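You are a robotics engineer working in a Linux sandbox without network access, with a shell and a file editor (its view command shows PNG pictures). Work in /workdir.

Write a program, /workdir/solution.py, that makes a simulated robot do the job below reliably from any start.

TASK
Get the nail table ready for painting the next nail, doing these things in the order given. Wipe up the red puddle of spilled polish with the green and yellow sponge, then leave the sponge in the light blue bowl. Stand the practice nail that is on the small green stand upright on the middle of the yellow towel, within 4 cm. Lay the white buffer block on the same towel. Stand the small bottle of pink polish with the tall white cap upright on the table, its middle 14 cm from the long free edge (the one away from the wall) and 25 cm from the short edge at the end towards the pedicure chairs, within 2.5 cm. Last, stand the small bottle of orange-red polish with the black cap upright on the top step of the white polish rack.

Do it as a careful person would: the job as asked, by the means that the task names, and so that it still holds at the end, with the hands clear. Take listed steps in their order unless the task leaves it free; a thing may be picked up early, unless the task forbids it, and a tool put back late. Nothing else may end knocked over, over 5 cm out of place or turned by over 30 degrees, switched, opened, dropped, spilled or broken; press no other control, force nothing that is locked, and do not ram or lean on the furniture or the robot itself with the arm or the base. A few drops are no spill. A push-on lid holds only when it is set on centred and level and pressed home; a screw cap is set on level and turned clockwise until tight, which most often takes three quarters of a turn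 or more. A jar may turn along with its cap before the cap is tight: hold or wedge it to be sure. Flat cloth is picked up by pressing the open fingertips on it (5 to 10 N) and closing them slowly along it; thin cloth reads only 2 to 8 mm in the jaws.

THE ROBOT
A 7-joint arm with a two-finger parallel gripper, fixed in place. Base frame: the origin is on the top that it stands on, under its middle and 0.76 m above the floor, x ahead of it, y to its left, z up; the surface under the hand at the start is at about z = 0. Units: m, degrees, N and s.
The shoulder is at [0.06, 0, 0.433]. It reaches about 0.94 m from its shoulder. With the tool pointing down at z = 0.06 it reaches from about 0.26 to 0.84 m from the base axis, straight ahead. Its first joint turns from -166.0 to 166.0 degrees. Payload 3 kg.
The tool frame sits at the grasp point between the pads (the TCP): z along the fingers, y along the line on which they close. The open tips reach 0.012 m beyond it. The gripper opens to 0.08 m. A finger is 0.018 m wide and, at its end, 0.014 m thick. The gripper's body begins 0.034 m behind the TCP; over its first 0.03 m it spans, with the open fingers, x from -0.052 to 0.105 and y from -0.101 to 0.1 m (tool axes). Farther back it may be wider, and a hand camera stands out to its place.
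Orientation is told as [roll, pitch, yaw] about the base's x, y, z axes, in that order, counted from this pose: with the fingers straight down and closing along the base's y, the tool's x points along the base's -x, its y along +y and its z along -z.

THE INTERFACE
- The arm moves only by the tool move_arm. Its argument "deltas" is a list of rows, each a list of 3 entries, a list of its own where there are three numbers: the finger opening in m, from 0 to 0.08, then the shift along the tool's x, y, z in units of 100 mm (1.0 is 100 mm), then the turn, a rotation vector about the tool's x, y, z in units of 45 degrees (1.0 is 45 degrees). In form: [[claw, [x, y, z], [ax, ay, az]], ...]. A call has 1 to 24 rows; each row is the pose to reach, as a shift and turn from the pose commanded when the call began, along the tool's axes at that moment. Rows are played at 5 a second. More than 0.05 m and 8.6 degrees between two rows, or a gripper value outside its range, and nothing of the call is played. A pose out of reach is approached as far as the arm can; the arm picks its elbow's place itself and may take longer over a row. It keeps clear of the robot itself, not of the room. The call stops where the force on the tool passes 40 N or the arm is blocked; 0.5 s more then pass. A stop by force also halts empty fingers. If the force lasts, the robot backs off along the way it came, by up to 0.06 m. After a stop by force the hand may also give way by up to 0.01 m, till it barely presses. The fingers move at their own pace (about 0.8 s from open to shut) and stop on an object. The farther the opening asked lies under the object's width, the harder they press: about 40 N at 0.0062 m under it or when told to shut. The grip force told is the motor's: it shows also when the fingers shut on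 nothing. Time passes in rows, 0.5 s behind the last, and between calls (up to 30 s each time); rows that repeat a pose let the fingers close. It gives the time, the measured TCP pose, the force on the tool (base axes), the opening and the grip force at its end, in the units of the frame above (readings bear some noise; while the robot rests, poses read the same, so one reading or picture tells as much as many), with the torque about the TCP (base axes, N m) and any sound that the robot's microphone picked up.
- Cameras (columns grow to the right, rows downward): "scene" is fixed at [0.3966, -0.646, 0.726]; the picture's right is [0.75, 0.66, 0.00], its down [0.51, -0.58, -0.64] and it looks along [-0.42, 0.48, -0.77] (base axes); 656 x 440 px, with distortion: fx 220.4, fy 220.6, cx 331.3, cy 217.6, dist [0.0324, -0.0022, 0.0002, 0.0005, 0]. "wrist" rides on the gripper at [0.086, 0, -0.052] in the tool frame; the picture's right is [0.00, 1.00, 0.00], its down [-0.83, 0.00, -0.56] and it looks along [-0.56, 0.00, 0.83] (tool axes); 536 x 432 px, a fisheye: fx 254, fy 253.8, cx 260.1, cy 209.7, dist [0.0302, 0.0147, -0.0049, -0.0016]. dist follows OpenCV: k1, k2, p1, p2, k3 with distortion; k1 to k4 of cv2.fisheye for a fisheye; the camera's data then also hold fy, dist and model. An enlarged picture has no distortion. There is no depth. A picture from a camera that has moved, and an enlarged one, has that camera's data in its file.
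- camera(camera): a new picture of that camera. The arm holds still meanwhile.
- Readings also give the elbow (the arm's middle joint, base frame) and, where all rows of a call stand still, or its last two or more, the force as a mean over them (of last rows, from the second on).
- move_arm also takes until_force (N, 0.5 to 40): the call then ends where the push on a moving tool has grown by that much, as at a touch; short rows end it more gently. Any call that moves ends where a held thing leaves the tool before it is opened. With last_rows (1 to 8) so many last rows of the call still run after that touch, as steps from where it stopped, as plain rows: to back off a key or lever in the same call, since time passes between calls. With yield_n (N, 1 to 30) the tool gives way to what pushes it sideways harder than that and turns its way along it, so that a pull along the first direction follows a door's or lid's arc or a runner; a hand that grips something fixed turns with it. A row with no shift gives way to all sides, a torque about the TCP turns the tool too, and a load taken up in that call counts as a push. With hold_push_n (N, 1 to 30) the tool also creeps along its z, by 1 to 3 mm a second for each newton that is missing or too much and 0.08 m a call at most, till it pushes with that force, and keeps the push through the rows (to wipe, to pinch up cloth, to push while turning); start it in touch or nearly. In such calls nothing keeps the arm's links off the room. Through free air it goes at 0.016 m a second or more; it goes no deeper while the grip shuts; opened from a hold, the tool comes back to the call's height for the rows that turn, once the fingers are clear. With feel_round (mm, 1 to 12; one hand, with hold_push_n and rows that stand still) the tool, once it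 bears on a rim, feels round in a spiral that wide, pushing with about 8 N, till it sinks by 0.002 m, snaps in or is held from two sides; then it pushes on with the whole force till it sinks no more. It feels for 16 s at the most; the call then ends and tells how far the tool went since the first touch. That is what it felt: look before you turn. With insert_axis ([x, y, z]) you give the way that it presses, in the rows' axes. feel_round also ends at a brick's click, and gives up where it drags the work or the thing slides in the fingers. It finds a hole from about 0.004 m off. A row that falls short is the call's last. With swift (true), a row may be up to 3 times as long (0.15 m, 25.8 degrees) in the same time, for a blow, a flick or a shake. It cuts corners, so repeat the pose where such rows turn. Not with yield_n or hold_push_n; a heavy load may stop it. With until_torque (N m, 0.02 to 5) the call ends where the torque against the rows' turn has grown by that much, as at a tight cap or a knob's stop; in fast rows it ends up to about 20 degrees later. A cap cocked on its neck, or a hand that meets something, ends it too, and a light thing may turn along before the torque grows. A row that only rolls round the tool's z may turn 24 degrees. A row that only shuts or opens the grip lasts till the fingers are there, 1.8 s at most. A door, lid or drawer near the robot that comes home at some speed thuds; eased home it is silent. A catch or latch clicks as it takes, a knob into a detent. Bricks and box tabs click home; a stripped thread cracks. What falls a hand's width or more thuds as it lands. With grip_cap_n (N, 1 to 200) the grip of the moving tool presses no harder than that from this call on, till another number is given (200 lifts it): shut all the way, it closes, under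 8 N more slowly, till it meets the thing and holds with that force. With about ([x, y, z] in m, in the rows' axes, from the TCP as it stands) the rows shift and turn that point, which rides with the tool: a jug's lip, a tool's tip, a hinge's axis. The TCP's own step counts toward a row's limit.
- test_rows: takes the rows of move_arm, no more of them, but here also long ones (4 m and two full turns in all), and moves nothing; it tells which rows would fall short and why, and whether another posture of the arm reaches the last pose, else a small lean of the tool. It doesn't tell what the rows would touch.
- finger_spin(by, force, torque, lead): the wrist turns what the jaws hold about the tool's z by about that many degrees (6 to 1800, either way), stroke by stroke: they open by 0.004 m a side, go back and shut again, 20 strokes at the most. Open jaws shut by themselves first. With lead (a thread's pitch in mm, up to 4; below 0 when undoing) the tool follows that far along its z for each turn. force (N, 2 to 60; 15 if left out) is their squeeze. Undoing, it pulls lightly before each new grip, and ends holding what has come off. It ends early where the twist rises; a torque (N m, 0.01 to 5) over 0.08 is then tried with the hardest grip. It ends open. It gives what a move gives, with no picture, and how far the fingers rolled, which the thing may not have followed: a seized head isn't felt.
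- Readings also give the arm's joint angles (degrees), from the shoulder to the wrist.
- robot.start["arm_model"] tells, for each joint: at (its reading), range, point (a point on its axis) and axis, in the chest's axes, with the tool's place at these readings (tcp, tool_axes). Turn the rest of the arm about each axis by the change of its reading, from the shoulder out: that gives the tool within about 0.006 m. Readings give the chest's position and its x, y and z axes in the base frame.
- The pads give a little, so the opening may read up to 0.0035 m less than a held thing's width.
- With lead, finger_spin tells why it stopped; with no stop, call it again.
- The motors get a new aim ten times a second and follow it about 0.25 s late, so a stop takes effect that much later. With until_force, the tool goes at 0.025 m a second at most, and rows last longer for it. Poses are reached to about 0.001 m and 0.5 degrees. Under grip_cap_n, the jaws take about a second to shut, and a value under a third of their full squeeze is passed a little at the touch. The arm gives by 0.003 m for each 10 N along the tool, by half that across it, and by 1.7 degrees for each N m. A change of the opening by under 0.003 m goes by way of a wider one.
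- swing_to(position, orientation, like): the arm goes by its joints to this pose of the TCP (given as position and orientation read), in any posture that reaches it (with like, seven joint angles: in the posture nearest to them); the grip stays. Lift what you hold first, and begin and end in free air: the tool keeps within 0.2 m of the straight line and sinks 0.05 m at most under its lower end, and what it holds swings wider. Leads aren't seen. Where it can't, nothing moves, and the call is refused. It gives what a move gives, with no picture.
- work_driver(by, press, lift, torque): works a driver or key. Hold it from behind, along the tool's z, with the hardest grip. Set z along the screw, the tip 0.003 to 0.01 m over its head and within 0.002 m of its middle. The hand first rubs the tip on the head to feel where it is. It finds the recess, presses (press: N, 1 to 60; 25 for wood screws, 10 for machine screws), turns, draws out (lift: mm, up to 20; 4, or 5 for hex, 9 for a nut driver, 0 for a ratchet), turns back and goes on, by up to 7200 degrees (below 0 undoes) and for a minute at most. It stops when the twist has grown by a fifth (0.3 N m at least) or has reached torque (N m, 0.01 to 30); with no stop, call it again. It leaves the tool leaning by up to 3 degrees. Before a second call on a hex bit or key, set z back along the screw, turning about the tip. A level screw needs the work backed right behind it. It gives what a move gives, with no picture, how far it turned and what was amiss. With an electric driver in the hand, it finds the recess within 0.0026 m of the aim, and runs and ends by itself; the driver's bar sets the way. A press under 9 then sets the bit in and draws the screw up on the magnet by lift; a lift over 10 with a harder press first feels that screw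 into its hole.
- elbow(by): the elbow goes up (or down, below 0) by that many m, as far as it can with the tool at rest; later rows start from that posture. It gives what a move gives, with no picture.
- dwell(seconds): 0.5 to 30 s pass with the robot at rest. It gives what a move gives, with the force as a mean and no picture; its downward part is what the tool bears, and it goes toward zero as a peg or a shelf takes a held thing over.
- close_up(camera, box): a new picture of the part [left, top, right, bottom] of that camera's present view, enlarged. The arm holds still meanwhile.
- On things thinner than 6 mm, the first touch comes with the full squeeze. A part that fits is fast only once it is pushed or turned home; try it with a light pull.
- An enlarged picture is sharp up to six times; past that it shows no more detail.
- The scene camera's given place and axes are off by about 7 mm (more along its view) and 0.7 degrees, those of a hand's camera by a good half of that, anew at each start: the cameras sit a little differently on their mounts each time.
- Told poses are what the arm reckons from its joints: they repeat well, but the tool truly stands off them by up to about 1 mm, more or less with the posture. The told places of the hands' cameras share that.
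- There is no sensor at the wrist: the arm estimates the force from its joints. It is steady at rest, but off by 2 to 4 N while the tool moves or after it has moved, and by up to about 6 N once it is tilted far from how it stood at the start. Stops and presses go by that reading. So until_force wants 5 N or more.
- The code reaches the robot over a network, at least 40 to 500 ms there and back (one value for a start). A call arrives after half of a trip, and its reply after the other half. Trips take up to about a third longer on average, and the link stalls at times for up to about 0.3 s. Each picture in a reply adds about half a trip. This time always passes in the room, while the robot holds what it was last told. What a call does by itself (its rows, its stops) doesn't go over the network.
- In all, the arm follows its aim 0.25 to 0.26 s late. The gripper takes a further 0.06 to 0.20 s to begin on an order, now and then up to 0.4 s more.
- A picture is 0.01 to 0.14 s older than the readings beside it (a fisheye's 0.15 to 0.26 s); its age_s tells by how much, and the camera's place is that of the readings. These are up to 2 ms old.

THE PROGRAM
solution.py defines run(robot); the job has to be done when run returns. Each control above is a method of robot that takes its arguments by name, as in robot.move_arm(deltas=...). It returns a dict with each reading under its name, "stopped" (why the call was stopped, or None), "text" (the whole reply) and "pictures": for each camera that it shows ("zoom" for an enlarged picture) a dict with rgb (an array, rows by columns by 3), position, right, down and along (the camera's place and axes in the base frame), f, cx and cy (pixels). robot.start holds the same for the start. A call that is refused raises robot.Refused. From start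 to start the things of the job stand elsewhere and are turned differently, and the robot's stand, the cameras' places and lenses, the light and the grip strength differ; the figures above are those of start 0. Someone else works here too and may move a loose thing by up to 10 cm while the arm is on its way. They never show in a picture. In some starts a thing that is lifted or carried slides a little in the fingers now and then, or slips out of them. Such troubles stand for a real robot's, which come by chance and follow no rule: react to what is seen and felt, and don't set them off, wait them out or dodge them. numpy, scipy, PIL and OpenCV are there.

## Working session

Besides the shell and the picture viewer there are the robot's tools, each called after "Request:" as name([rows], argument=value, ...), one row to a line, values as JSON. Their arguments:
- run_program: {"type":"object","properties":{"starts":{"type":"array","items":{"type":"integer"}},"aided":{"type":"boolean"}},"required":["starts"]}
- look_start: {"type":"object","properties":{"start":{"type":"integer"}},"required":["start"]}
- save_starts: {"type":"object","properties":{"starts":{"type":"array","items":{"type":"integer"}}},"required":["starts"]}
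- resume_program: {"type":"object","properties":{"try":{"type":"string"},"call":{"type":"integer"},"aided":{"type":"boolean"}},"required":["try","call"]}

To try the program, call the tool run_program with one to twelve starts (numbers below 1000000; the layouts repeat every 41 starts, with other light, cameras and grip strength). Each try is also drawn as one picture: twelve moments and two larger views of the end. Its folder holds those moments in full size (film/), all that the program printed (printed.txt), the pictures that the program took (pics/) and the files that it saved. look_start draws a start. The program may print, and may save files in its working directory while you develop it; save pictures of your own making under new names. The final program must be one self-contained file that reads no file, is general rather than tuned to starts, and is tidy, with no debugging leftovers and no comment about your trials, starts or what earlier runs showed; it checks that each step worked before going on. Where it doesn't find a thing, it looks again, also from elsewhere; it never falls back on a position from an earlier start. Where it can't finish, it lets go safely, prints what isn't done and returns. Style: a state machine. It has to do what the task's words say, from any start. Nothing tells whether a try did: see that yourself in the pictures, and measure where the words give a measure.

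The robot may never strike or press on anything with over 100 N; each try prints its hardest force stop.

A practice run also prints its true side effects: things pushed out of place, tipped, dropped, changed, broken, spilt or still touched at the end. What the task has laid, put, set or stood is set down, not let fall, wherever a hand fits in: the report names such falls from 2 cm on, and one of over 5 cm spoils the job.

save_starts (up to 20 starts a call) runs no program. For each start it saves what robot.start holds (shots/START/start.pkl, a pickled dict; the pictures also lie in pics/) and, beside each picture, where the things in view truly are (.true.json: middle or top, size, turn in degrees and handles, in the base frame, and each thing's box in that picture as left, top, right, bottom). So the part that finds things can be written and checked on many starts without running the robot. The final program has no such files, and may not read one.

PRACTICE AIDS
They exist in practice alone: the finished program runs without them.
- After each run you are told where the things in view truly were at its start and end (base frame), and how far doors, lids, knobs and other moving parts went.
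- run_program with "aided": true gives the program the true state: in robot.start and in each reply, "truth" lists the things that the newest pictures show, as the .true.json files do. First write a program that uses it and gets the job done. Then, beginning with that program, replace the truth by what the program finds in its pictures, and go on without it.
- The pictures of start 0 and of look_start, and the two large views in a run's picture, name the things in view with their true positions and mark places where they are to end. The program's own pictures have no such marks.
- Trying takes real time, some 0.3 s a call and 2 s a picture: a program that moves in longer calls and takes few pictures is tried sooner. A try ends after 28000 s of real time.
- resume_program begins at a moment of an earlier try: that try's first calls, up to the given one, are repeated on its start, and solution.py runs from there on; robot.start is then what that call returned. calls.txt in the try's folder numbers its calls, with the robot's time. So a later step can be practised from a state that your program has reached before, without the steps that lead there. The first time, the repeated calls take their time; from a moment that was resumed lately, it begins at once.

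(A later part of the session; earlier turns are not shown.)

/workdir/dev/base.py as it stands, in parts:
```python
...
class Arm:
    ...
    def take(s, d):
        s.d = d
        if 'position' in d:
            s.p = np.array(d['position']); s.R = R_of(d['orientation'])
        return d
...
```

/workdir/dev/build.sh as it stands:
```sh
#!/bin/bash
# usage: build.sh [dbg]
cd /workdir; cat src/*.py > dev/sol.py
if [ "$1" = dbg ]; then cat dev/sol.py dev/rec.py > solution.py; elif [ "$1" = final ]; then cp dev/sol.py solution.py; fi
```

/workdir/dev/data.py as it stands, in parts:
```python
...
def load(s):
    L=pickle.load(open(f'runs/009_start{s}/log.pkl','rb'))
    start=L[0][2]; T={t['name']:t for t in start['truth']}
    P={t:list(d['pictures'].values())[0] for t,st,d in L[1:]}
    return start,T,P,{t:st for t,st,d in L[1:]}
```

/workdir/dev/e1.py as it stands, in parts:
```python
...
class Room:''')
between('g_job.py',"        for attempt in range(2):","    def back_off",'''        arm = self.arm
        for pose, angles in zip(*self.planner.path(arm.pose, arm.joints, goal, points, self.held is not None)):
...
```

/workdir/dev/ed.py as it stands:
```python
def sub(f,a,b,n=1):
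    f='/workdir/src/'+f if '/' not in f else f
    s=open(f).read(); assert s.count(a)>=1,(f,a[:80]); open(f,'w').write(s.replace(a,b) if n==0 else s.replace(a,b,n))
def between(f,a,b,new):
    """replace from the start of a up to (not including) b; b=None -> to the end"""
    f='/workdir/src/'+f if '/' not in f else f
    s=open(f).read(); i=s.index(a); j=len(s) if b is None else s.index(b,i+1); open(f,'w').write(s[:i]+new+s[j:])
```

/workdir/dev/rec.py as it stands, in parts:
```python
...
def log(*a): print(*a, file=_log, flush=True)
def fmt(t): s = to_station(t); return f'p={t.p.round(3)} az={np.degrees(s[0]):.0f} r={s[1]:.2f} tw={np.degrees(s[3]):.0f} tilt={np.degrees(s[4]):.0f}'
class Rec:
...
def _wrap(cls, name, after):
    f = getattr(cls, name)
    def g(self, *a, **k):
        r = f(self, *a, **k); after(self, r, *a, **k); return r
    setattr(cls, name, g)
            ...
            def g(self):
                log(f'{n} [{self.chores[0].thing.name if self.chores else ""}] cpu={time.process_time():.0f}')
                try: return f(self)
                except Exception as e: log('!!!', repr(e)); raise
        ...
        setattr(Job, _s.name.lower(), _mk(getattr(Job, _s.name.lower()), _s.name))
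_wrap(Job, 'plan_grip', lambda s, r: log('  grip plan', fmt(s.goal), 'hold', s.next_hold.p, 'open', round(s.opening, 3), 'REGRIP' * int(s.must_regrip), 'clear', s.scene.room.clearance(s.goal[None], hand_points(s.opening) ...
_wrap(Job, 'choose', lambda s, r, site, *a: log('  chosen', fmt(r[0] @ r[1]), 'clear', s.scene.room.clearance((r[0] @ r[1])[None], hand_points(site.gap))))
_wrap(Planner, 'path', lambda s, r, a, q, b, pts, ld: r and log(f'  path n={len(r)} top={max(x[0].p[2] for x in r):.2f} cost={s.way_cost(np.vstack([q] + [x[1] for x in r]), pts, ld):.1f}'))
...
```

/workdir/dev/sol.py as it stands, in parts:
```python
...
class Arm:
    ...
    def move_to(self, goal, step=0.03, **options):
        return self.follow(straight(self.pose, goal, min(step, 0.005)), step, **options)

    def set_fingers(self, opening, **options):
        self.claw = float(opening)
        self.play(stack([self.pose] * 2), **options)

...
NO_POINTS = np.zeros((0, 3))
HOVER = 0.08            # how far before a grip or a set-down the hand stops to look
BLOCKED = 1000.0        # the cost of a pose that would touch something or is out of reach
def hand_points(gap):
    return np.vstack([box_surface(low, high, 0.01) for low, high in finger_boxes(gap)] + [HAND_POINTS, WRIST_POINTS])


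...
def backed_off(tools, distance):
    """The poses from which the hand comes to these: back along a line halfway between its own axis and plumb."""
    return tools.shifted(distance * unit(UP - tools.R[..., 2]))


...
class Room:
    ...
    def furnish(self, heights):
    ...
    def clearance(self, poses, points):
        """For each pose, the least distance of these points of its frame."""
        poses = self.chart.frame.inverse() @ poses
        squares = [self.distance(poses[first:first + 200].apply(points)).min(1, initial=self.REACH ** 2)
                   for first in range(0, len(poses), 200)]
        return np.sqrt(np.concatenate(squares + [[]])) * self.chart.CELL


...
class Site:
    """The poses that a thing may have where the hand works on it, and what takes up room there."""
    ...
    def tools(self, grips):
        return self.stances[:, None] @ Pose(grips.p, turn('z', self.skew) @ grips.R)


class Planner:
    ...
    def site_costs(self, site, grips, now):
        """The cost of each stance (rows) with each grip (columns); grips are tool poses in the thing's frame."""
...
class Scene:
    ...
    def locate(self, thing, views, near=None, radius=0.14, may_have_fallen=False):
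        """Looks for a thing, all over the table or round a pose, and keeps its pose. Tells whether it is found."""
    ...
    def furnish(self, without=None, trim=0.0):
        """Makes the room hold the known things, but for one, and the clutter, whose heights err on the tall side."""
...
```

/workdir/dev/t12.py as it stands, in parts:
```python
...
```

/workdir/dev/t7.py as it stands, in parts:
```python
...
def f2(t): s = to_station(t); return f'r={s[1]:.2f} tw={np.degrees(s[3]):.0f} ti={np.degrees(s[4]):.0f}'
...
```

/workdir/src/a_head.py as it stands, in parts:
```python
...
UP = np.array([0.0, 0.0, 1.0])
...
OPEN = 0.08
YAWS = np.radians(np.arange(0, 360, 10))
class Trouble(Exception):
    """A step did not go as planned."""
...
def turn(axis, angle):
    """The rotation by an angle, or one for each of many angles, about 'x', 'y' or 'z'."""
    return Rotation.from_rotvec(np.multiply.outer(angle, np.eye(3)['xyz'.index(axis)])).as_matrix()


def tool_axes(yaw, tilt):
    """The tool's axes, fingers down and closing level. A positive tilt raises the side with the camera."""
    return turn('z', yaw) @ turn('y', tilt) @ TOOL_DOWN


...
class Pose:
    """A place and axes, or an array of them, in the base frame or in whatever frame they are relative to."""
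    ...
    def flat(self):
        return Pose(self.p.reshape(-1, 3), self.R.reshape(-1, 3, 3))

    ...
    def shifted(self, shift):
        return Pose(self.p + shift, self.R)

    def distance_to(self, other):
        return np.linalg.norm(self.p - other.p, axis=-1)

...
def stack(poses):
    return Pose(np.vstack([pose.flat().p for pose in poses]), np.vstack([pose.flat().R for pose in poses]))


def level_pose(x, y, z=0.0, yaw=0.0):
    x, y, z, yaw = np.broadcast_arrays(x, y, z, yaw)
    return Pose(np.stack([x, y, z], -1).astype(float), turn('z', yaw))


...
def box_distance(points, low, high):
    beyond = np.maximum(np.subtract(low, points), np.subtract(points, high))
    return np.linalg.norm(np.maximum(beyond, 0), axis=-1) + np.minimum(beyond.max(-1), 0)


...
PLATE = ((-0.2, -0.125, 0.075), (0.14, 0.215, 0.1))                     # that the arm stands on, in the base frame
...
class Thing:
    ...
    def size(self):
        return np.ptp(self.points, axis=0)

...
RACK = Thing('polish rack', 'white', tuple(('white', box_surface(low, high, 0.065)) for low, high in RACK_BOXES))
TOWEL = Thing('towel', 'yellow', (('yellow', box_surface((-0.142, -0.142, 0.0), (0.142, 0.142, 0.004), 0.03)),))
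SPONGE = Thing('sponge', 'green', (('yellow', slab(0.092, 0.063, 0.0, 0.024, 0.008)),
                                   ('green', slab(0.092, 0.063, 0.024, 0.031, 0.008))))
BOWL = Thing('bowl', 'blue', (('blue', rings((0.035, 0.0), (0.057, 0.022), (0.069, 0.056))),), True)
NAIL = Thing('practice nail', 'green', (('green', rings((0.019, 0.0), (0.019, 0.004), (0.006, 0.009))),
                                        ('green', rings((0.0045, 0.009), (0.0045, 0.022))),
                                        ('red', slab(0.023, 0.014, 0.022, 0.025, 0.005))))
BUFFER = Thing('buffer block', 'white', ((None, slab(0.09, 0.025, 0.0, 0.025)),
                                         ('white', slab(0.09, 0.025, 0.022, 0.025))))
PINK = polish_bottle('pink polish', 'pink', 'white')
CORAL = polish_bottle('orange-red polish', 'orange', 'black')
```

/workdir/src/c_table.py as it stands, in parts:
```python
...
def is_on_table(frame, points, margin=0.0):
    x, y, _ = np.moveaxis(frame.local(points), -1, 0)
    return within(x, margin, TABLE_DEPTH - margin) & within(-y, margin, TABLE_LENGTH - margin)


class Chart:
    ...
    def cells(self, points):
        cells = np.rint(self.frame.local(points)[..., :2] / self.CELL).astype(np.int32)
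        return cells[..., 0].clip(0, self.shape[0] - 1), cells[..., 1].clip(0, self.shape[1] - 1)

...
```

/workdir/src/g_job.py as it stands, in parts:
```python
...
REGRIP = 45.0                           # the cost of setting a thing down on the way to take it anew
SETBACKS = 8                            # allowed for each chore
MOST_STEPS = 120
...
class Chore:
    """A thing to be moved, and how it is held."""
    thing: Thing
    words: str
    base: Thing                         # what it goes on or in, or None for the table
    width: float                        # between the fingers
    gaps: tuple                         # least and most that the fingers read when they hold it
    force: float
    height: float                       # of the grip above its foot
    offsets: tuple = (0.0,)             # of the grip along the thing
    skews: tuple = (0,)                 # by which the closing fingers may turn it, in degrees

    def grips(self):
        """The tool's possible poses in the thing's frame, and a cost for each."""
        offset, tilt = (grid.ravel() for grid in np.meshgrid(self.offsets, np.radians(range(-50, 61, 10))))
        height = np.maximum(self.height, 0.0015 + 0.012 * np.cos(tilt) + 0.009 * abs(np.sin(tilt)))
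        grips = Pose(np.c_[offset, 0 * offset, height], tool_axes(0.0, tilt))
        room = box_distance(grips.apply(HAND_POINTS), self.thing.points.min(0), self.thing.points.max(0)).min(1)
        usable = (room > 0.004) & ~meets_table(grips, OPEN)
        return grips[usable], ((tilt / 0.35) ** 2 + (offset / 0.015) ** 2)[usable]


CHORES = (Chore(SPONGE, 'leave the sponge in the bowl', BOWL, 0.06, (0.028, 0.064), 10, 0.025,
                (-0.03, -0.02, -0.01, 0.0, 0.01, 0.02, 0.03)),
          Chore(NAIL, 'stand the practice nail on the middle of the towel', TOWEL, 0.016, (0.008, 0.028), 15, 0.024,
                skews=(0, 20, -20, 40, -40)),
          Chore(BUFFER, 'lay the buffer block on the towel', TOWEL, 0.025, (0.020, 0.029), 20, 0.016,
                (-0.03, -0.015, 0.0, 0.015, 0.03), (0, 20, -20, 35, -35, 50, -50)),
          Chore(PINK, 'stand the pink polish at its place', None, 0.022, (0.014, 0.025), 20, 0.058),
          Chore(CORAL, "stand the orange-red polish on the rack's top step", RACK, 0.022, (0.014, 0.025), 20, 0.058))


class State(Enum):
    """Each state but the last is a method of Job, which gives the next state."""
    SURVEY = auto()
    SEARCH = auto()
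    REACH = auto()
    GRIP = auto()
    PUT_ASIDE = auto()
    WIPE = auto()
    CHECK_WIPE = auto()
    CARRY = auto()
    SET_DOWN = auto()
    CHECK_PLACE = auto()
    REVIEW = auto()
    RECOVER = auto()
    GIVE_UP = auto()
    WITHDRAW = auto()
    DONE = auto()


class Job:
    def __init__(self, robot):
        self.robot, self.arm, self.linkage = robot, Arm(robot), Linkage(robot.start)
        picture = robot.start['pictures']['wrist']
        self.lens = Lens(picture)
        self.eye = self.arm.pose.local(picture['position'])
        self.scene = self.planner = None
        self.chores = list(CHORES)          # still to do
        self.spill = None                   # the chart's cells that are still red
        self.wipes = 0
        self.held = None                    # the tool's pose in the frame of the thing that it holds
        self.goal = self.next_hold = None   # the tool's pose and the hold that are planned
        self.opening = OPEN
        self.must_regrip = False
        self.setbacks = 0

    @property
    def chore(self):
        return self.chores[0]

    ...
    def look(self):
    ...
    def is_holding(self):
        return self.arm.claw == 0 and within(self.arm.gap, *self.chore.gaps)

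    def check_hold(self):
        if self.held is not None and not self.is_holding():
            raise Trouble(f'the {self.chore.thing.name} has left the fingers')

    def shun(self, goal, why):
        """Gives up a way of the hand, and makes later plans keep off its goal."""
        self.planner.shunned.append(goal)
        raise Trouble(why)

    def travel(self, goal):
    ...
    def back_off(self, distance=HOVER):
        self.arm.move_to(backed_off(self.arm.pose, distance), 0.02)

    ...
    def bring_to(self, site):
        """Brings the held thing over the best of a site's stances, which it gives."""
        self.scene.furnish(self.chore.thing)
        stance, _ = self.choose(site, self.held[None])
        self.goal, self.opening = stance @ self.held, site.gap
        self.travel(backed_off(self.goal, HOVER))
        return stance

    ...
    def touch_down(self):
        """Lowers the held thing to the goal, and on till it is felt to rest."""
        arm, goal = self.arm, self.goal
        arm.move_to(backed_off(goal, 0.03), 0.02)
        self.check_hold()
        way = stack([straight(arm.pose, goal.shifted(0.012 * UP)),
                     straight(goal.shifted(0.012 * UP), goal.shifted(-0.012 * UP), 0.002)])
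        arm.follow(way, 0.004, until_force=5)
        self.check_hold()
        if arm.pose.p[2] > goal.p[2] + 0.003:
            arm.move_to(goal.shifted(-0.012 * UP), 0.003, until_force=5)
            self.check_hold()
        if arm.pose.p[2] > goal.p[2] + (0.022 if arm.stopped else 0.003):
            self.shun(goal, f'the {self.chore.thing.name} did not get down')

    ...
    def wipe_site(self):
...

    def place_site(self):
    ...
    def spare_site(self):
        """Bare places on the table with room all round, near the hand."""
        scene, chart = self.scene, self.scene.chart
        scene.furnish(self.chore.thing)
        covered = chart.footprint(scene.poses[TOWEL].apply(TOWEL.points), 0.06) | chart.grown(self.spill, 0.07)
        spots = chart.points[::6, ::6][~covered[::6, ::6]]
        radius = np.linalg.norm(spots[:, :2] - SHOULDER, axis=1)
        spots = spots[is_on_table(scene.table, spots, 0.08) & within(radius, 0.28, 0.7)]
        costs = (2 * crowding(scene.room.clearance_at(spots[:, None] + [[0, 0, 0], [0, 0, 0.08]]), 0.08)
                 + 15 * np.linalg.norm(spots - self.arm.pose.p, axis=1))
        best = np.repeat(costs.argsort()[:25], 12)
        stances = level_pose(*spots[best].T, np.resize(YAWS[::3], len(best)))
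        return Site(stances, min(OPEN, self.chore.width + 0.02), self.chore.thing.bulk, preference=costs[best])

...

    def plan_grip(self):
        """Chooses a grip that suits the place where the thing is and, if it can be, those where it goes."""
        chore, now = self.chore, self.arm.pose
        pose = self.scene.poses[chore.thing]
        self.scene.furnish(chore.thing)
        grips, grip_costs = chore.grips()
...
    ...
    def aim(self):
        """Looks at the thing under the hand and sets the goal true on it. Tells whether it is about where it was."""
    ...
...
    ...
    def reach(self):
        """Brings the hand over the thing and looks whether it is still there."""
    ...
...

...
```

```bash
        sites = [self.place_site()] + ([self.wipe_site()] if self.must_wipe else [])
        onward = np.sum([self.planner.site_costs(site, grips, now).min(0) for site in sites], axis=0)
        if onward.min() >= BLOCKED:
            raise Trouble(f'the hand has no room where the {chore.thing.name} goes')
        regrip = onward.min() + REGRIP
        grip_costs = grip_costs + np.minimum(onward, regrip)
        if pose.is_upright:
            stances = pose @ level_pose(0, 0, 0, YAWS if chore.thing.is_round else YAWS[::18])
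        else:
            stances = pose.shifted(0.003 * UP) @ level_pose(0, 0, 0, YAWS[::18])
        for play, trim in ((0.02, 0.0), (0.011, 0.0), (0.011, 0.012), (0.011, 0.024), (0.011, 0.036)):
            self.scene.furnish(chore.thing, trim)
            options = []
            for skew in np.radians(chore.skews):
                opening = min(OPEN, chore.width / np.cos(skew) + 0.018 * abs(np.tan(skew)) + play)
                site = Site(stances, opening, chore.thing.bulk, skew=skew)
                costs = self.planner.site_costs(site, grips, now) + grip_costs + 20 * abs(skew)
                stance, grip = np.unravel_index(costs.argmin(), costs.shape)
                options.append((costs.min(), site.tools(grips)[stance, grip], grip, opening))
            cost, goal, grip, opening = min(options, key=lambda option: option[0])
            if cost < BLOCKED:
                self.goal, self.next_hold, self.opening = goal, grips[grip], opening
                self.must_regrip = onward[grip] > regrip
                return
        raise Trouble(f'the hand has no room to take the {chore.thing.name}')

    def aim(self):
        """Looks at the thing under the hand and sets the goal true on it. Tells whether it is about where it was."""
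        thing, view = self.chore.thing, self.look()
        before = self.scene.poses[thing]
        self.scene.notice_moves(view, but=thing)
        if not self.scene.locate(thing, [view], before):
            raise Trouble(f'the {thing.name} is not seen under the hand')
        after = self.scene.poses[thing]
        self.goal = after @ before.inverse() @ self.goal
        return np.linalg.norm(after.apply(thing.points) - before.apply(thing.points), axis=1).max() < 0.008

    def lift(self):
        """Lifts the held thing. From under the robot's plate, it is drawn out first."""
        tool, (low, high) = self.arm.pose, np.array(PLATE)[:, :2]
        load = (tool @ self.held.inverse()).apply(self.chore.thing.bulk)
        depth = 0.012 - box_distance(load[:, :2], low, high).min()
        if depth > 0:
            outward = unit(tool.p[:2] - tool.p[:2].clip(low + 0.03, high - 0.03))
            self.arm.move_to(tool.shifted(np.r_[1.3 * depth * outward, 0.003]), 0.005)
        self.back_off()
        self.check_hold()

    # ---- the states

    def survey(self):
        """Finds the table, calibrates the camera, finds the things and maps the rest."""
        arm, views = self.arm, []
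        azimuth, radius, _, twist, tilt = to_station(arm.pose)
        arm.move_to(from_station([azimuth, min(radius, 0.38), 0.38, twist, tilt]), 0.04)
        for azimuth in (65, 5, -55):
            lookout = from_station([[np.radians(azimuth), 0.27, 0.42, 0.0, np.radians(22)]])
            arm.swing(lookout[0], self.linkage.solve(lookout)[0][0])
            views.append(self.look())
        self.lens.find_tint(views)
        self.lens.calibrate(views)
        self.settle(guess_table(views))
        for _ in range(2):
            views += self.look_all_round()
            self.lens.calibrate(views)
            self.settle(fit_table(views, self.scene.table))
            missing = [thing.name for thing in THINGS if not self.scene.locate(thing, views)]
            if not missing:
                break
        else:
            raise Trouble('not found: ' + ', '.join(missing))
        self.scene.slot = find_slot(views, self.scene.poses[RACK])
        self.spill = self.scene.puddle = find_puddle(views, self.scene.chart)
        self.scene.map_clutter(views)
        return State.REACH

    def settle(self, table):
        self.scene = Scene(table)
        self.planner = Planner(self.linkage, self.scene.room)

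    def search(self):
        """Looks for the chore's thing: round where it was last, then all over the table."""
        thing = self.chore.thing
        if self.look_for(thing, 0.25) or self.scene.locate(thing, self.look_all_round(), may_have_fallen=True):
            return State.REACH
        raise Trouble(f'the {thing.name} is not found')

    def reach(self):
        """Brings the hand over the thing and looks whether it is still there."""
        for _ in range(4):
            self.plan_grip()
            self.travel(backed_off(self.goal, HOVER))
            if self.aim():
                return State.GRIP
        raise Trouble(f'the {self.chore.thing.name} is seen at a new place each time')

    def grip(self):
        arm = self.arm
        arm.claw = self.opening
        arm.move_to(backed_off(self.goal, 0.042), 0.02)
        if not self.aim():
            self.back_off(0.04)
            return State.REACH
        arm.move_to(self.goal, 0.005, until_force=7)
        if arm.pose.distance_to(self.goal) > 0.004:
            self.shun(self.goal, f'the hand did not get down ({arm.stopped})')
        arm.set_fingers(0.0, grip_cap_n=self.chore.force)
        if not self.is_holding():
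            raise Trouble(f'the fingers read {arm.gap:.3f} m on the {self.chore.thing.name}')
        self.held = self.next_hold
        self.lift()
        return State.PUT_ASIDE if self.must_regrip else State.WIPE if self.must_wipe else State.CARRY

    def put_aside(self):
        """Sets the thing down where the hand can take it in any way."""
        self.bring_to(self.spare_site())
        self.touch_down()
        self.let_go()
        return State.REACH

    def wipe(self):
        """Rubs the sponge to and fro over what is red, in lanes."""
        stance = self.bring_to(self.wipe_site())
        across = stance.local(self.scene.chart.points[self.spill])[:, 1]
        side = np.clip(np.ptp(across) / 2 - 0.018, 0.004, 0.02)
        self.touch_down()
        middle = self.arm.pose.shifted(-0.003 * UP)
        shifts = [(0.0, 0.0, 0.0)]
        for lane in (0.0, side, -side):
            shifts += [(along * STROKE / 2, lane, 0.0) for along in (1, 2, 1, 0, -1, -2, -1, 0) * 2]
        shifts = (np.array(shifts + [(0.0, 0.0, 0.0)]) + np.r_[0, across.min() + np.ptp(across) / 2, 0]) @ stance.R.T
        rubbed = self.arm.play(stack([middle.shifted(shift) for shift in shifts]))
        self.check_hold()
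        if not rubbed:
            self.shun(self.goal, f'the wiping was stopped ({self.arm.stopped})')
        self.wipes += 1
        self.lift()
        return State.CHECK_WIPE

    def check_wipe(self):
        chart, puddle = self.scene.chart, self.scene.puddle
        views = []
        while len(views) < 3:
            views.append(self.look_at(chart.points[puddle].mean(0), views, 0.24))
            if np.any([view.sample(view.valid, chart.points[puddle]) for view in views], 0).mean() > 0.98:
                break
        red = (share_seen(views, ('reddish',), chart.points) > 0.5) & chart.grown(puddle, 0.008)
        is_clean = red.sum() < 0.04 * puddle.sum()
        if not is_clean and self.wipes < 4:
            self.spill = red
            return State.WIPE
        if red.sum() > 0.15 * puddle.sum():
            raise Trouble('the puddle does not come off')
        self.spill = np.zeros_like(red)
        return State.CARRY

    def carry(self):
        """Brings the thing over its place and looks whether what it goes on is still there."""
        base = self.chore.base
        for _ in range(3):
            self.bring_to(self.place_site())
            if base is None or self.is_unmoved(base):
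                return State.SET_DOWN
            if not self.look_for(base, 0.14, 0.35):
                raise Trouble(f'the {base.name} is not found')
        raise Trouble(f'the {base.name} is seen at a new place each time')

    def is_unmoved(self, thing):
        """Looks at a thing that is partly in sight."""
        pose, views = self.scene.poses[thing], [self.look()]
        seen = refine(thing, pose, views)
        before, after = agreement(thing, pose, views), agreement(thing, seen, views)
        return after > 0.5 and (after - before < 0.08 or seen.distance_to(pose) < 0.008)

    def set_down(self):
        self.touch_down()
        self.let_go()
        return State.CHECK_PLACE

    def check_place(self):
        thing = self.chore.thing
        is_seen = self.scene.locate(thing, [self.look()], self.scene.poses[thing], 0.05)
        if not (is_seen and self.is_in_place(self.chore) or self.look_for(thing, 0.1) and self.is_in_place(self.chore)):
            raise Trouble(f'the {thing.name} is not at its place')
        self.chores.pop(0)
        self.setbacks = 0
        return State.REACH if self.chores else State.REVIEW

    def review(self):
        """Looks at all that was set down. From a thing that has left its place on, the chores are done anew."""
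        for index, chore in reversed(list(enumerate(CHORES[:-1]))):
            if not (self.look_for(chore.thing, 0.14) and self.is_in_place(chore, 0.005)):
                self.chores = list(CHORES[index:])
        return State.SEARCH if self.chores else State.WITHDRAW

    def recover(self):
        """Gets the hand clear, and goes on with the thing in it or looks for the thing."""
        if self.spill is None:
            return State.SURVEY
        if self.held is not None and not self.is_holding():
            self.scene.poses[self.chore.thing] = self.scene.at_rest(self.arm.pose @ self.held.inverse())
            self.held = None
        if self.held is None:
            self.arm.set_fingers(max(self.opening, self.arm.gap))
        self.back_off(np.clip(0.16 - self.arm.pose.p[2], 0.01, HOVER))
        if self.held is None:
            return State.SEARCH if self.chores else State.REVIEW
        if self.must_regrip or self.setbacks % 3 == 0:
            return State.PUT_ASIDE
        return State.WIPE if self.must_wipe else State.CARRY

    def give_up(self):
        """Sets a held thing down: on bare table if the hand gets there, else where it is."""
        if self.held is not None and self.is_holding():
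            try:
                self.put_aside()
            except (Trouble, self.robot.Refused):
                self.arm.move_to(self.arm.pose.shifted((0.015 - self.arm.pose.p[2]) * UP), 0.005, until_force=5)
                self.let_go()
        self.held = None
        return State.WITHDRAW

    def withdraw(self):
        if self.scene is not None:
            azimuth, _, _, twist, _ = to_station(self.arm.pose)
            self.travel(from_station([azimuth, 0.38, 0.32, np.clip(twist, -3.0, 1.4), 0.0]))
        return State.DONE


def run(robot):
    Job(robot).run()
E
cat > dev/e4.py <<'E'
from ed import *
sub('e_plan.py','''        if cost >= BLOCKED:
            raise Trouble('there is no free way')
        return from_station(route), stops
''','''        return list(zip(from_station(route), stops)) if cost < BLOCKED else []
''')
sub('e_plan.py','"""The poses and postures through which the arm swings from one tool pose to another.','"""The pairs of pose and posture through which the arm swings to a goal; none if no way is free.')
sub('/workdir/dev/rec.py',"""log(f'  path n={len(r[0])} top={r[0].p[:,2].max():.2f} cost={s.way_cost(np.vstack([q, r[1]]), pts, ld):.1f} q={np.degrees(r[1][-1]).round().astype(int)}'))""","""r and log(f'  path n={len(r)} top={max(x[0].p[2] for x in r):.2f} cost={s.way_cost(np.vstack([q] + [x[1] for x in r]), pts, ld):.1f}'))""")
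sub('/workdir/dev/rec.py',"'open', round(s.opening, 3),","'open', round(s.opening, 3), 'REGRIP' * int(s.must_regrip),")
sub('/workdir/dev/rec.py',"s.n > 420","s.n > 520")
E
cd dev && python e4.py && cd .. && dev/build.sh dbg && cat > dev/t12.py <<'E'
"""plans all 41 layouts from the truth, with the clutter of a surveyed one"""
from t7 import *
import replay as R, json, glob; R.__dict__['_log']=open('/dev/null','w')
def truth(s):
    T={}
    for f in glob.glob(f'shots/{s}/pics/*.true.json'):
        d=json.load(open(f))
        for t in d if isinstance(d,list) else d['things']: T[t['name']]=t
    return T
def tf(T): t=T['nail table']; return level_pose(*t['top'][:2],0,np.radians(t['yaw']))
if not os.path.exists('dev/ref.pkl'):
    j=surveyed('runs/013_start9'); k=surveyed('runs/013_start14'); sc=j.scene; A=tf(truth(9)).inverse()
    cl=np.minimum(sc.clutter,ndimage.grey_dilation(k.scene.clutter,5))
    pickle.dump((cl,sc.puddle,sc.slot,[(x.p,x.R) for x in (A@sc.table,A@sc.poses[RACK],A@sc.poses[TOWEL],A@sc.poses[PINK],A@sc.poses[CORAL])],records('runs/013_start9')[:1]),open('dev/ref.pkl','wb'))
cl,pud,slot,rel,recs=pickle.load(open('dev/ref.pkl','rb'))
def make(s):
    T=truth(s); F=tf(T); job=Job(Fake(recs,None)); P=[F@Pose(*x) for x in rel]; job.settle(P[0]); sc=job.scene
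    sc.clutter=cl.copy(); sc.is_mapped=True; sc.slot=slot; job.spill=sc.puddle=pud
    sc.poses={RACK:P[1],TOWEL:P[2],PINK:P[3],CORAL:P[4]}
    for th in (SPONGE,BOWL,NAIL,BUFFER):
        t=T[TRUE[th.name]]
        if 'yaw' in t: y=np.radians(t['yaw'])
        else: c=np.array(t['corners'])[:,:2]; e=max([c[1]-c[0],c[2]-c[1]],key=np.linalg.norm); y=np.arctan2(e[1],e[0])
        sc.poses[th]=level_pose(*t['centre'][:2],0,y); sc.clutter[sc.chart.footprint(sc.poses[th].apply(th.points),.012)]=0
    job.arm.pose=from_station([0,.5,.27,0,0]); job.arm.joints=job.linkage.solve(job.arm.pose[None])[0][0]; job.arm.gap=.06
    def swing(p,q): job.arm.pose,job.arm.joints=p,q; return True
    job.arm.swing=swing; job.check_hold=lambda:None
    return job
def plan(job,verbose):
    sc=job.scene; out=[]
    while job.chores:
        th=job.chore.thing; o=th.name[:2]; odd=False
        try:
            for k in range(3):
                job.arm.gap=.05; job.plan_grip(); c=sc.room.clearance(job.goal[None],hand_points(job.opening))[0]
                o+=f' {f2(job.goal)} off={job.next_hold.p[0]} op={job.opening:.3f} c={c:.3f}'; odd|=c<.006
                job.travel(backed_off(job.goal,HOVER)); job.held=job.next_hold; job.arm.gap=job.chore.width
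                if not job.must_regrip: break
                odd=True; sc.poses[th]=job.bring_to(job.spare_site()); job.held=None; o+=f' ASIDE{sc.poses[th].p[:2].round(2)}'
            if job.must_wipe:
                job.bring_to(job.wipe_site()); job.look=lambda:None; job.look_at(sc.chart.points[sc.puddle].mean(0),[],.24)
            sc.poses[th]=job.bring_to(job.place_site())
        except Trouble as e: o+=' !!! '+str(e); odd=True
        if odd or verbose: out.append(o)
        job.chores.pop(0); job.spill=job.spill*False; job.held=None
    return out
if __name__=='__main__':
    for s in map(int,sys.argv[1:]):
        t0=time.time(); o=plan(make(s),False); print(s,f'{time.time()-t0:.0f}s',' | '.join(o),flush=True)
E
python dev/t12.py 0; (python dev/t12.py $(seq 1 20) > /tmp/a.txt & python dev/t12.py $(seq 21 40) > /tmp/b.txt; wait); cat /tmp/a.txt /tmp/b.txt
```

```text
0 5s 
1 5s 
2 5s 
3 5s 
4 5s pr r=0.27 tw=-36 ti=10 off=0.0 op=0.036 c=0.004
5 6s sp r=0.24 tw=-65 ti=30 off=0.02 op=0.080 c=0.009 ASIDE[ 0.15 -0.29] r=0.31 tw=-41 ti=20 off=0.01 op=0.080 c=0.018 | pr r=0.35 tw=-42 ti=-10 off=0.0 op=0.044 c=0.004
6 6s 
7 6s 
8 6s 
9 5s sp r=0.34 tw=-21 ti=20 off=0.01 op=0.080 c=0.004
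10 5s pr r=0.37 tw=-29 ti=-10 off=0.0 op=0.044 c=0.004
11 6s 
12 6s pr r=0.39 tw=-33 ti=30 off=0.0 op=0.044 c=0.004
13 6s sp r=0.32 tw=-11 ti=0 off=0.0 op=0.080 c=0.004
14 5s pr r=0.38 tw=-132 ti=20 off=0.0 op=0.056 c=0.004 | bu r=0.23 tw=8 ti=10 off=0.0 op=0.045 c=0.004
15 7s sp r=0.18 tw=35 ti=40 off=0.01 op=0.080 c=0.020 ASIDE[-0.04 -0.27] r=0.28 tw=40 ti=20 off=0.0 op=0.080 c=0.028 | pr r=0.29 tw=-7 ti=10 off=0.0 op=0.036 c=0.006
16 5s pr r=0.30 tw=81 ti=10 off=0.0 op=0.047 c=0.004 | bu r=0.27 tw=7 ti=40 off=0.03 op=0.080 c=0.006
17 7s sp r=0.36 tw=8 ti=20 off=0.0 op=0.080 c=0.004 | pr r=0.44 tw=-125 ti=0 off=0.0 op=0.044 c=0.004 ASIDE[0.35 0.32] r=0.43 tw=48 ti=30 off=0.0 op=0.036 c=0.018
18 5s pr r=0.37 tw=-123 ti=-30 off=0.0 op=0.044 c=0.004
19 6s 
20 6s 
21 7s sp r=0.35 tw=91 ti=20 off=0.03 op=0.071 c=0.008 ASIDE[0.35 0.03] r=0.29 tw=-24 ti=20 off=0.0 op=0.080 c=0.013
22 6s sp r=0.24 tw=95 ti=40 off=0.0 op=0.080 c=0.004 ASIDE[ 0.15 -0.29] r=0.31 tw=78 ti=10 off=0.0 op=0.080 c=0.023
23 6s pr r=0.38 tw=-125 ti=-20 off=0.0 op=0.036 c=0.004
24 6s sp r=0.18 tw=45 ti=40 off=0.0 op=0.080 c=0.013 ASIDE[ 0.16 -0.45] r=0.46 tw=42 ti=20 off=0.0 op=0.080 c=0.026 | pr !!! the hand has no room to take the practice nail
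25 6s sp r=0.19 tw=-68 ti=40 off=0.03 op=0.080 c=0.006 ASIDE[ 0.3  -0.17] r=0.29 tw=-65 ti=10 off=0.0 op=0.080 c=0.036
26 6s bu r=0.27 tw=-115 ti=-20 off=-0.015 op=0.045 c=0.004
27 5s sp !!! the hand has no room to take the sponge
28 5s 
29 7s sp r=0.20 tw=-62 ti=40 off=0.0 op=0.080 c=0.006 ASIDE[ 0.35 -0.09] r=0.30 tw=-78 ti=20 off=0.0 op=0.080 c=0.024
30 6s sp r=0.34 tw=112 ti=10 off=0.01 op=0.080 c=0.004
31 6s 
32 5s pr r=0.47 tw=-76 ti=30 off=0.0 op=0.044 c=0.004
33 5s sp !!! the hand has no room to take the sponge | pr r=0.35 tw=-130 ti=-20 off=0.0 op=0.044 c=0.004
34 6s pr r=0.48 tw=-4 ti=-20 off=0.0 op=0.036 c=0.004
35 5s 
36 6s 
37 7s sp r=0.22 tw=82 ti=40 off=0.02 op=0.080 c=0.006 ASIDE[0.35 0.03] r=0.29 tw=-84 ti=20 off=0.0 op=0.080 c=0.049
38 6s 
39 5s 
40 6s 
```

```bash
cd /workdir && cat > dev/x.py <<'E'
from t12 import *
def hm(job,th):
    sc=job.scene; H=[]
    old=sc.room.furnish; sc.room.furnish=lambda h:H.append(h); sc.furnish(); sc.room.furnish=old
    c=sc.poses[th].p; g=np.arange(-.18,.18,.001); P=np.dstack([c[0]-g[:,None]+0*g, c[1]-g[None]+0*g[:,None], np.zeros((len(g),len(g)))])
    h=H[0][sc.chart.cells(P)]; im=cv2.applyColorMap((h/.16*255).clip(0,255).astype(np.uint8),cv2.COLORMAP_TURBO)
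    m=box_distance(P[...,:2],PLATE[0][:2],PLATE[1][:2])<0; im[m]=im[m]//2+100
    return im,P
A,B=[],[]
for s,th in ((24,NAIL),(27,SPONGE),(33,SPONGE),(21,SPONGE)):
    job=make(s); im,P=hm(job,th); A.append(im)
    d=pickle.load(open(f'shots/{s}/start.pkl','rb'))['pictures']['scene']
    Rm=np.array([d['right'],d['down'],d['along']]); X=(P.reshape(-1,3)-d['position'])@Rm.T
    px=cv2.projectPoints(X,np.zeros(3),np.zeros(3),np.array([[d['f'],0,d['cx']],[0,d.get('fy',d['f']),d['cy']],[0,0,1]]),np.array(d['dist']))[0].reshape(*P.shape[:2],2).astype(np.float32)
    B.append(cv2.remap(d['rgb'][...,::-1].copy(),px[...,0],px[...,1],cv2.INTER_CUBIC))
cv2.imwrite('dev/m.png',np.vstack([np.hstack(A),np.hstack(B)]))
E
python dev/x.py
```

```text
(no output)
```

View /workdir/dev/m.png

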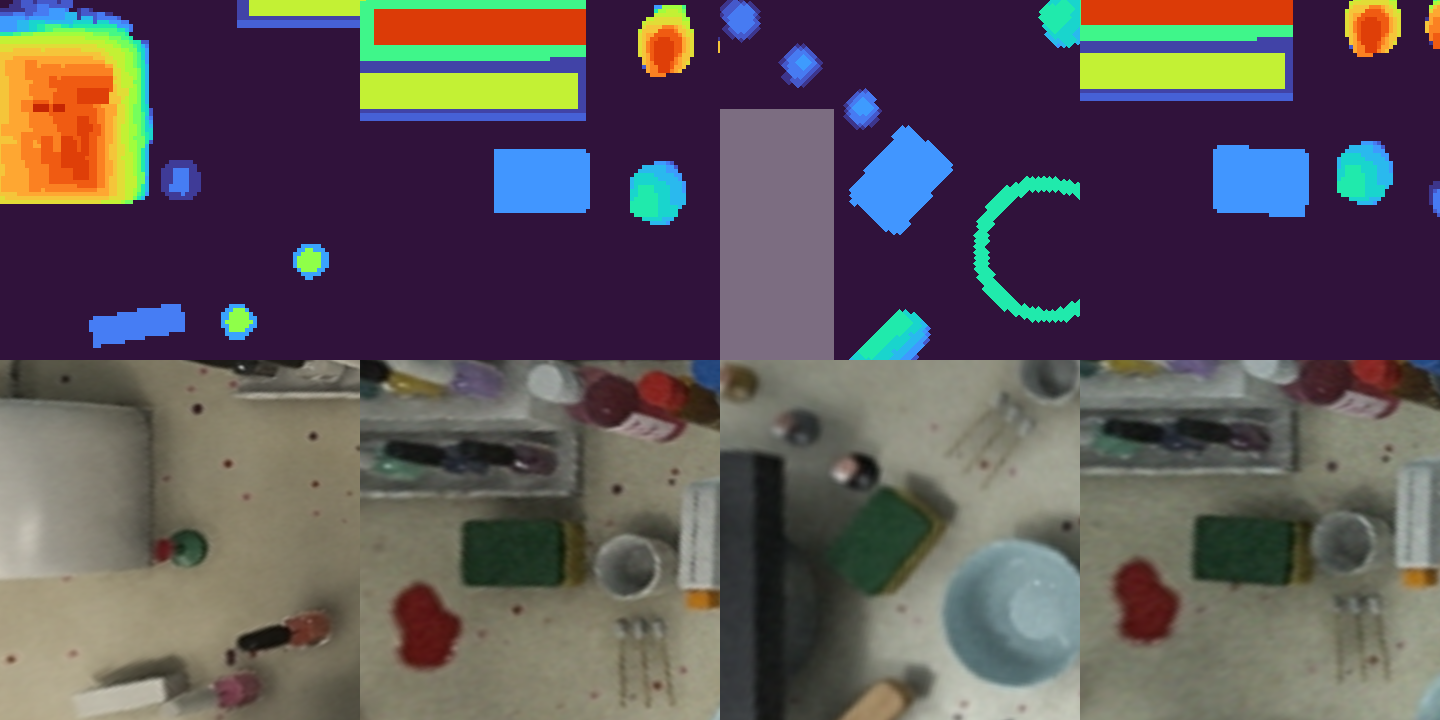

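```bash
cd /workdir && cat > dev/e5.py <<'E'
from ed import *
G='g_job.py'
sub(G,"SETBACKS = 8 ","DRAG = 12.0                             # the cost of sliding a flat thing into the open first\nSETBACKS = 8 ")
between(G,"    width: float ","    gaps: tuple","    size: tuple                         # length and width of the part between the fingers\n")
sub(G,"""        return grips[usable], ((tilt / 0.35) ** 2 + (offset / 0.015) ** 2)[usable]
""","""        return grips[usable], ((tilt / 0.35) ** 2 + (offset / 0.015) ** 2)[usable]

    def presses(self):
        \"\"\"The same for the shut fingertips pressed on its top.\"\"\"
        offset, yaw, tilt = (grid.ravel() for grid in np.meshgrid([-0.03, -0.015, 0.0, 0.015, 0.03], YAWS[::2],
                                                                  np.radians([-20, 0, 15, 30])))
        height = self.thing.size[2] + 0.012 * np.cos(tilt) + 0.009 * abs(np.sin(tilt))
        presses = Pose(np.c_[offset, 0 * offset, height], tool_axes(yaw, tilt))
        return presses, (tilt / 0.3) ** 2 + (offset / 0.012) ** 2

    def opening(self, skew=0.0, play=0.02):
        length, width = self.size
        sine, cosine = abs(np.sin(skew)), np.cos(skew)
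        return min(OPEN, play + min((width + 0.018 * sine) / cosine, length * sine + width * cosine))
""")
between(G,"CHORES = (","class State",'''CHORES = (Chore(SPONGE, 'leave the sponge in the bowl', BOWL, (0.092, 0.06), (0.028, 0.064), 10, 0.025,
                (-0.02, -0.01, 0.0, 0.01, 0.02)),
          Chore(NAIL, 'stand the practice nail on the middle of the towel', TOWEL, (0.023, 0.016), (0.008, 0.03), 15,
                0.024, skews=(0, 20, -20, 40, -40, 60, -60, 75, -75, 90)),
          Chore(BUFFER, 'lay the buffer block on the towel', TOWEL, (0.09, 0.025), (0.02, 0.029), 20, 0.016,
                (-0.03, -0.015, 0.0, 0.015, 0.03), (0, 20, -20, 35, -35)),
          Chore(PINK, 'stand the pink polish at its place', None, (0.022, 0.022), (0.014, 0.025), 20, 0.058),
          Chore(CORAL, "stand the orange-red polish on the rack's top step", RACK, (0.022, 0.022), (0.014, 0.025), 20,
                0.058))


@dataclass
class Approach:
    """A way to take a thing, or to slide it by a shift."""
    cost: float
    goal: Pose
    opening: float
    hold: Pose = None                   # the tool's pose in the thing's frame
    must_regrip: bool = False
    shift: np.ndarray = None


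''')
sub(G,"    GRIP = auto()\n","    DRAG = auto()\n    GRIP = auto()\n")
sub(G,"""        self.goal = self.next_hold = None   # the tool's pose and the hold that are planned
        self.opening = OPEN
        self.must_regrip = False
        self.setbacks = 0
""","""        self.approach = None
        self.goal, self.opening = None, OPEN    # where the hand is to go down to, and how wide it is open there
        self.setbacks = self.drags = 0
""")
sub(G,"min(OPEN, self.chore.width + 0.02)","self.chore.opening()")
between(G,"    def plan_grip(self):","    def aim(self):",'''    def plan_approach(self):
        """Chooses a grip that suits the place where the thing is and, if it can be, those where it goes."""
        thing = self.chore.thing
        self.scene.furnish(thing)
        grips, costs = self.chore.grips()
        sites = [self.place_site()] + ([self.wipe_site()] if self.must_wipe else [])
        onward = np.sum([self.planner.site_costs(site, grips, self.arm.pose).min(0) for site in sites], axis=0)
        if onward.min() >= BLOCKED:
            raise Trouble(f'the hand has no room where the {thing.name} goes')
        costs = costs + np.minimum(onward - onward.min(), REGRIP)
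        for play, trim in ((0.02, 0.0), (0.011, 0.0), (0.011, 0.012), (0.011, 0.024), (0.011, 0.036)):
            self.scene.furnish(thing, trim)
            options = list(self.ways_to_grip(grips, costs, onward > onward.min() + REGRIP, play))
            if thing in (SPONGE, BUFFER) and self.drags < 3 and min(option.cost for option in options) > DRAG:
                options += self.ways_to_drag(grips, costs)
            best = min(options, key=lambda option: option.cost)
            if best.cost < BLOCKED:
                return best
        raise Trouble(f'the hand has no room to take the {thing.name}')

    def ways_to_grip(self, grips, grip_costs, must_regrip, play):
        thing = self.chore.thing
        pose = self.scene.poses[thing]
        if pose.is_upright:
            stances = pose @ level_pose(0, 0, 0, YAWS if thing.is_round else YAWS[::18])
        else:
            stances = pose.shifted(0.003 * UP) @ level_pose(0, 0, 0, YAWS[::18])
        for skew in np.radians(self.chore.skews):
            site = Site(stances, self.chore.opening(skew, play), thing.bulk, skew=skew)
            costs = self.planner.site_costs(site, grips, self.arm.pose) + grip_costs + 8 * min(abs(skew), 0.7)
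            stance, grip = np.unravel_index(costs.argmin(), costs.shape)
            yield Approach(costs.min(), site.tools(grips)[stance, grip], site.gap, grips[grip], must_regrip[grip])

    def ways_to_drag(self, grips, grip_costs):
        """Straight slides over bare table to the places where the thing is easiest to take."""
        thing, now = self.chore.thing, self.arm.pose
        pose = self.scene.poses[thing]
        shifts = np.vstack([turn('z', YAWS[::2]) @ [distance, 0, 0] for distance in (0.035, 0.06, 0.09, 0.13)])
        room = np.array([self.scene.room.clearance(stack([pose.shifted(share * shift) for shift in shifts]), thing.bulk)
                         for share in np.linspace(0, 1, 9)])
        free = (room.min(0) >= min(room[0, 0], 0.008)) & (room[-1] >= 0.008)
        shifts = shifts[free & is_on_table(self.scene.table, pose.p + shifts, 0.06)]
        if pose.p[2] > 0 or not len(shifts):
            return
        ends = (stack([pose.shifted(shift) for shift in shifts])[:, None] @ level_pose(0, 0, 0, YAWS[::18])).flat()
        costs = self.planner.site_costs(Site(ends, self.chore.opening(), thing.bulk), grips, now) + grip_costs
        costs = costs.reshape(len(shifts), -1).min(1) + 30 * np.linalg.norm(shifts, axis=1) + DRAG
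        presses, press_costs = self.chore.presses()
        for cost, shift in zip(np.sort(costs)[:6], shifts[costs.argsort()]):
            sweep = [share * shift @ pose.R - 0.008 * UP for share in (0, 0.25, 0.5, 0.75, 1)]
            efforts = self.planner.site_costs(Site(pose[None], 0.0, NO_POINTS, sweep), presses, now)[0] + press_costs
            yield Approach(cost + efforts.min(), pose @ presses[efforts.argmin()], 0.0, shift=shift)

''')
between(G,"    def lift(self):","    # ---- the states","")
between(G,"    def reach(self):","    def put_aside(self):",'''    def reach(self):
        """Brings the hand down over the thing, and looks twice on the way whether it is still there."""
        for _ in range(4):
            self.approach = self.plan_approach()
            self.goal, self.opening = self.approach.goal, self.approach.opening
            self.travel(backed_off(self.goal, HOVER))
            if self.aim():
                self.arm.claw = self.opening
                self.arm.move_to(backed_off(self.goal, 0.042), 0.02)
                if self.aim():
                    return State.GRIP if self.approach.shift is None else State.DRAG
                self.back_off(0.04)
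        raise Trouble(f'the {self.chore.thing.name} is seen at a new place each time')

    def drag(self):
        """Presses the fingertips on the thing and slides it to where the hand has room to take it."""
        arm, thing, shift = self.arm, self.chore.thing, self.approach.shift
        self.drags += 1
        self.touch_down()
        has_slid = arm.move_to(arm.pose.shifted(shift - 0.001 * UP), 0.008)
        self.scene.poses[thing] = self.scene.poses[thing].shifted((arm.pose.p - self.goal.p) * [1, 1, 0])
        if not has_slid:
            self.shun(self.goal, f'the {thing.name} did not slide all the way ({arm.stopped})')
        self.back_off()
        arm.set_fingers(self.chore.opening())
        return State.REACH if self.scene.locate(thing, [self.look()], self.scene.poses[thing]) else State.SEARCH

    def grip(self):
        arm = self.arm
        arm.move_to(self.goal, 0.005, until_force=7)
        if arm.pose.distance_to(self.goal) > 0.004:
            self.shun(self.goal, f'the hand did not get down ({arm.stopped})')
        arm.set_fingers(0.0, grip_cap_n=self.chore.force)
        if not self.is_holding():
            raise Trouble(f'the fingers read {arm.gap:.3f} m on the {self.chore.thing.name}')
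        self.held = self.approach.hold
        self.back_off()
        self.check_hold()
        return State.PUT_ASIDE if self.approach.must_regrip else State.WIPE if self.must_wipe else State.CARRY

''')
sub(G,"        self.wipes += 1\n        self.lift()\n","        self.wipes += 1\n        self.back_off()\n")
sub(G,"if self.must_regrip or","if self.approach.must_regrip or")
sub(G,"        self.setbacks = 0\n        return State.REACH if self.chores","        self.setbacks = self.drags = 0\n        return State.REACH if self.chores")
sub(G,'"""Lowers the held thing to the goal, and on till it is felt to rest."""','"""Lowers the hand to the goal, and on till it or what it holds is felt to rest."""')
sub(G,"f'the {self.chore.thing.name} did not get down')","f'the hand did not get down ({arm.stopped})')")
between('/workdir/dev/rec.py',"_wrap(Job, 'plan_grip'","_wrap(Job, 'choose'","""_wrap(Job, 'plan_approach', lambda s, r: log('  plan', fmt(r.goal), f'cost={r.cost:.0f}', 'hold', r.hold and r.hold.p, 'open', round(r.opening, 3), 'REGRIP' * int(r.must_regrip), '' if r.shift is None else f'DRAG {r.shift}', 'clear', s.scene.room.clearance(r.goal[None], hand_points(r.opening))))
""")
between('/workdir/dev/t12.py',"            for k in range(3):","            if job.must_wipe:","""            for k in range(4):
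                job.arm.gap=.05; a=job.plan_approach(); c=sc.room.clearance(a.goal[None],hand_points(a.opening))[0]
                o+=f' {f2(a.goal)} op={a.opening:.3f} c={c:.3f} ${a.cost:.0f}'; odd|=c<.006
                job.travel(backed_off(a.goal,HOVER))
                if a.shift is not None:
                    o+=f' DRAG{a.shift[:2].round(2)}'; odd=True; sc.poses[th]=sc.poses[th].shifted(a.shift); job.drags+=1; continue
                job.held=a.hold; job.arm.gap=job.chore.size[1]
                if not a.must_regrip: break
                odd=True; sc.poses[th]=job.bring_to(job.spare_site()); job.held=None; o+=f' ASIDE{sc.poses[th].p[:2].round(2)}'
""")
sub('/workdir/dev/t12.py',"job.held=None\n    return out","job.held=None; job.drags=0\n    return out")
sub('/workdir/dev/t12.py',"print(s,f'{time.time()-t0:.0f}s',' | '.join(o),flush=True)","o and print(s,f'{time.time()-t0:.0f}s',' | '.join(o),flush=True)")
E
cd dev && python e5.py && cd .. && dev/build.sh dbg && (python dev/t12.py $(seq 0 20) > /tmp/a.txt 2>&1 & python dev/t12.py $(seq 21 40) > /tmp/b.txt 2>&1; wait); cat /tmp/a.txt /tmp/b.txt
```

```text
4 5s pr r=0.27 tw=-36 ti=10 op=0.036 c=0.004 $9
5 6s sp r=0.24 tw=-10 ti=30 op=0.000 c=0.033 $20 DRAG[ 0.01 -0.03] r=0.27 tw=-70 ti=20 op=0.080 c=0.024 $4
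7 8s sp r=0.24 tw=16 ti=30 op=0.000 c=0.042 $20 DRAG[0.06 0.02] r=0.27 tw=-73 ti=20 op=0.080 c=0.052 $3
9 5s sp r=0.34 tw=-21 ti=20 op=0.080 c=0.004 $11
13 7s sp r=0.32 tw=-11 ti=0 op=0.080 c=0.004 $14
14 5s bu r=0.23 tw=8 ti=10 op=0.045 c=0.004 $16
15 6s sp r=0.19 tw=-6 ti=30 op=0.000 c=0.026 $22 DRAG[-0.05 -0.08] r=0.25 tw=24 ti=20 op=0.080 c=0.045 $2 | pr r=0.29 tw=-7 ti=10 op=0.036 c=0.006 $7
16 6s bu r=0.26 tw=35 ti=30 op=0.000 c=0.006 $30 DRAG[0.07 0.11] r=0.35 tw=-63 ti=0 op=0.045 c=0.030 $2
17 5s sp r=0.36 tw=8 ti=20 op=0.080 c=0.004 $9 | pr r=0.44 tw=-30 ti=30 op=0.046 c=0.004 $15
21 7s sp r=0.35 tw=-44 ti=0 op=0.000 c=0.023 $18 DRAG[-0.03  0.01] r=0.32 tw=-82 ti=10 op=0.080 c=0.020 $4
22 6s sp r=0.24 tw=15 ti=30 op=0.000 c=0.052 $20 DRAG[ 0.01 -0.06] r=0.30 tw=-86 ti=20 op=0.080 c=0.034 $3
24 6s sp r=0.18 tw=25 ti=30 op=0.000 c=0.010 $34 DRAG[ 0.01 -0.03] r=0.21 tw=43 ti=20 op=0.080 c=0.004 $12
25 6s sp r=0.18 tw=3 ti=30 op=0.000 c=0.018 $24 DRAG[ 0.02 -0.09] r=0.27 tw=-78 ti=20 op=0.080 c=0.031 $4
26 5s bu r=0.27 tw=-115 ti=-20 op=0.045 c=0.004 $12
27 7s sp r=0.37 tw=-26 ti=0 op=0.000 c=0.020 $19 DRAG[-0.06  0.02] r=0.32 tw=-80 ti=0 op=0.080 c=0.023 $3
29 6s sp r=0.20 tw=18 ti=30 op=0.000 c=0.029 $33 DRAG[ 0.01 -0.03] r=0.24 tw=-62 ti=20 op=0.080 c=0.009 $12
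30 5s sp r=0.34 tw=112 ti=10 op=0.080 c=0.004 $11
33 6s sp r=0.19 tw=32 ti=30 op=0.000 c=0.017 $29 DRAG[ 0.07 -0.06] r=0.26 tw=-33 ti=20 op=0.080 c=0.008 $6
34 5s pr r=0.48 tw=-4 ti=-20 op=0.036 c=0.004 $12
37 7s sp r=0.22 tw=7 ti=30 op=0.000 c=0.049 $20 DRAG[0.06 0.02] r=0.28 tw=-90 ti=20 op=0.080 c=0.035 $3
```

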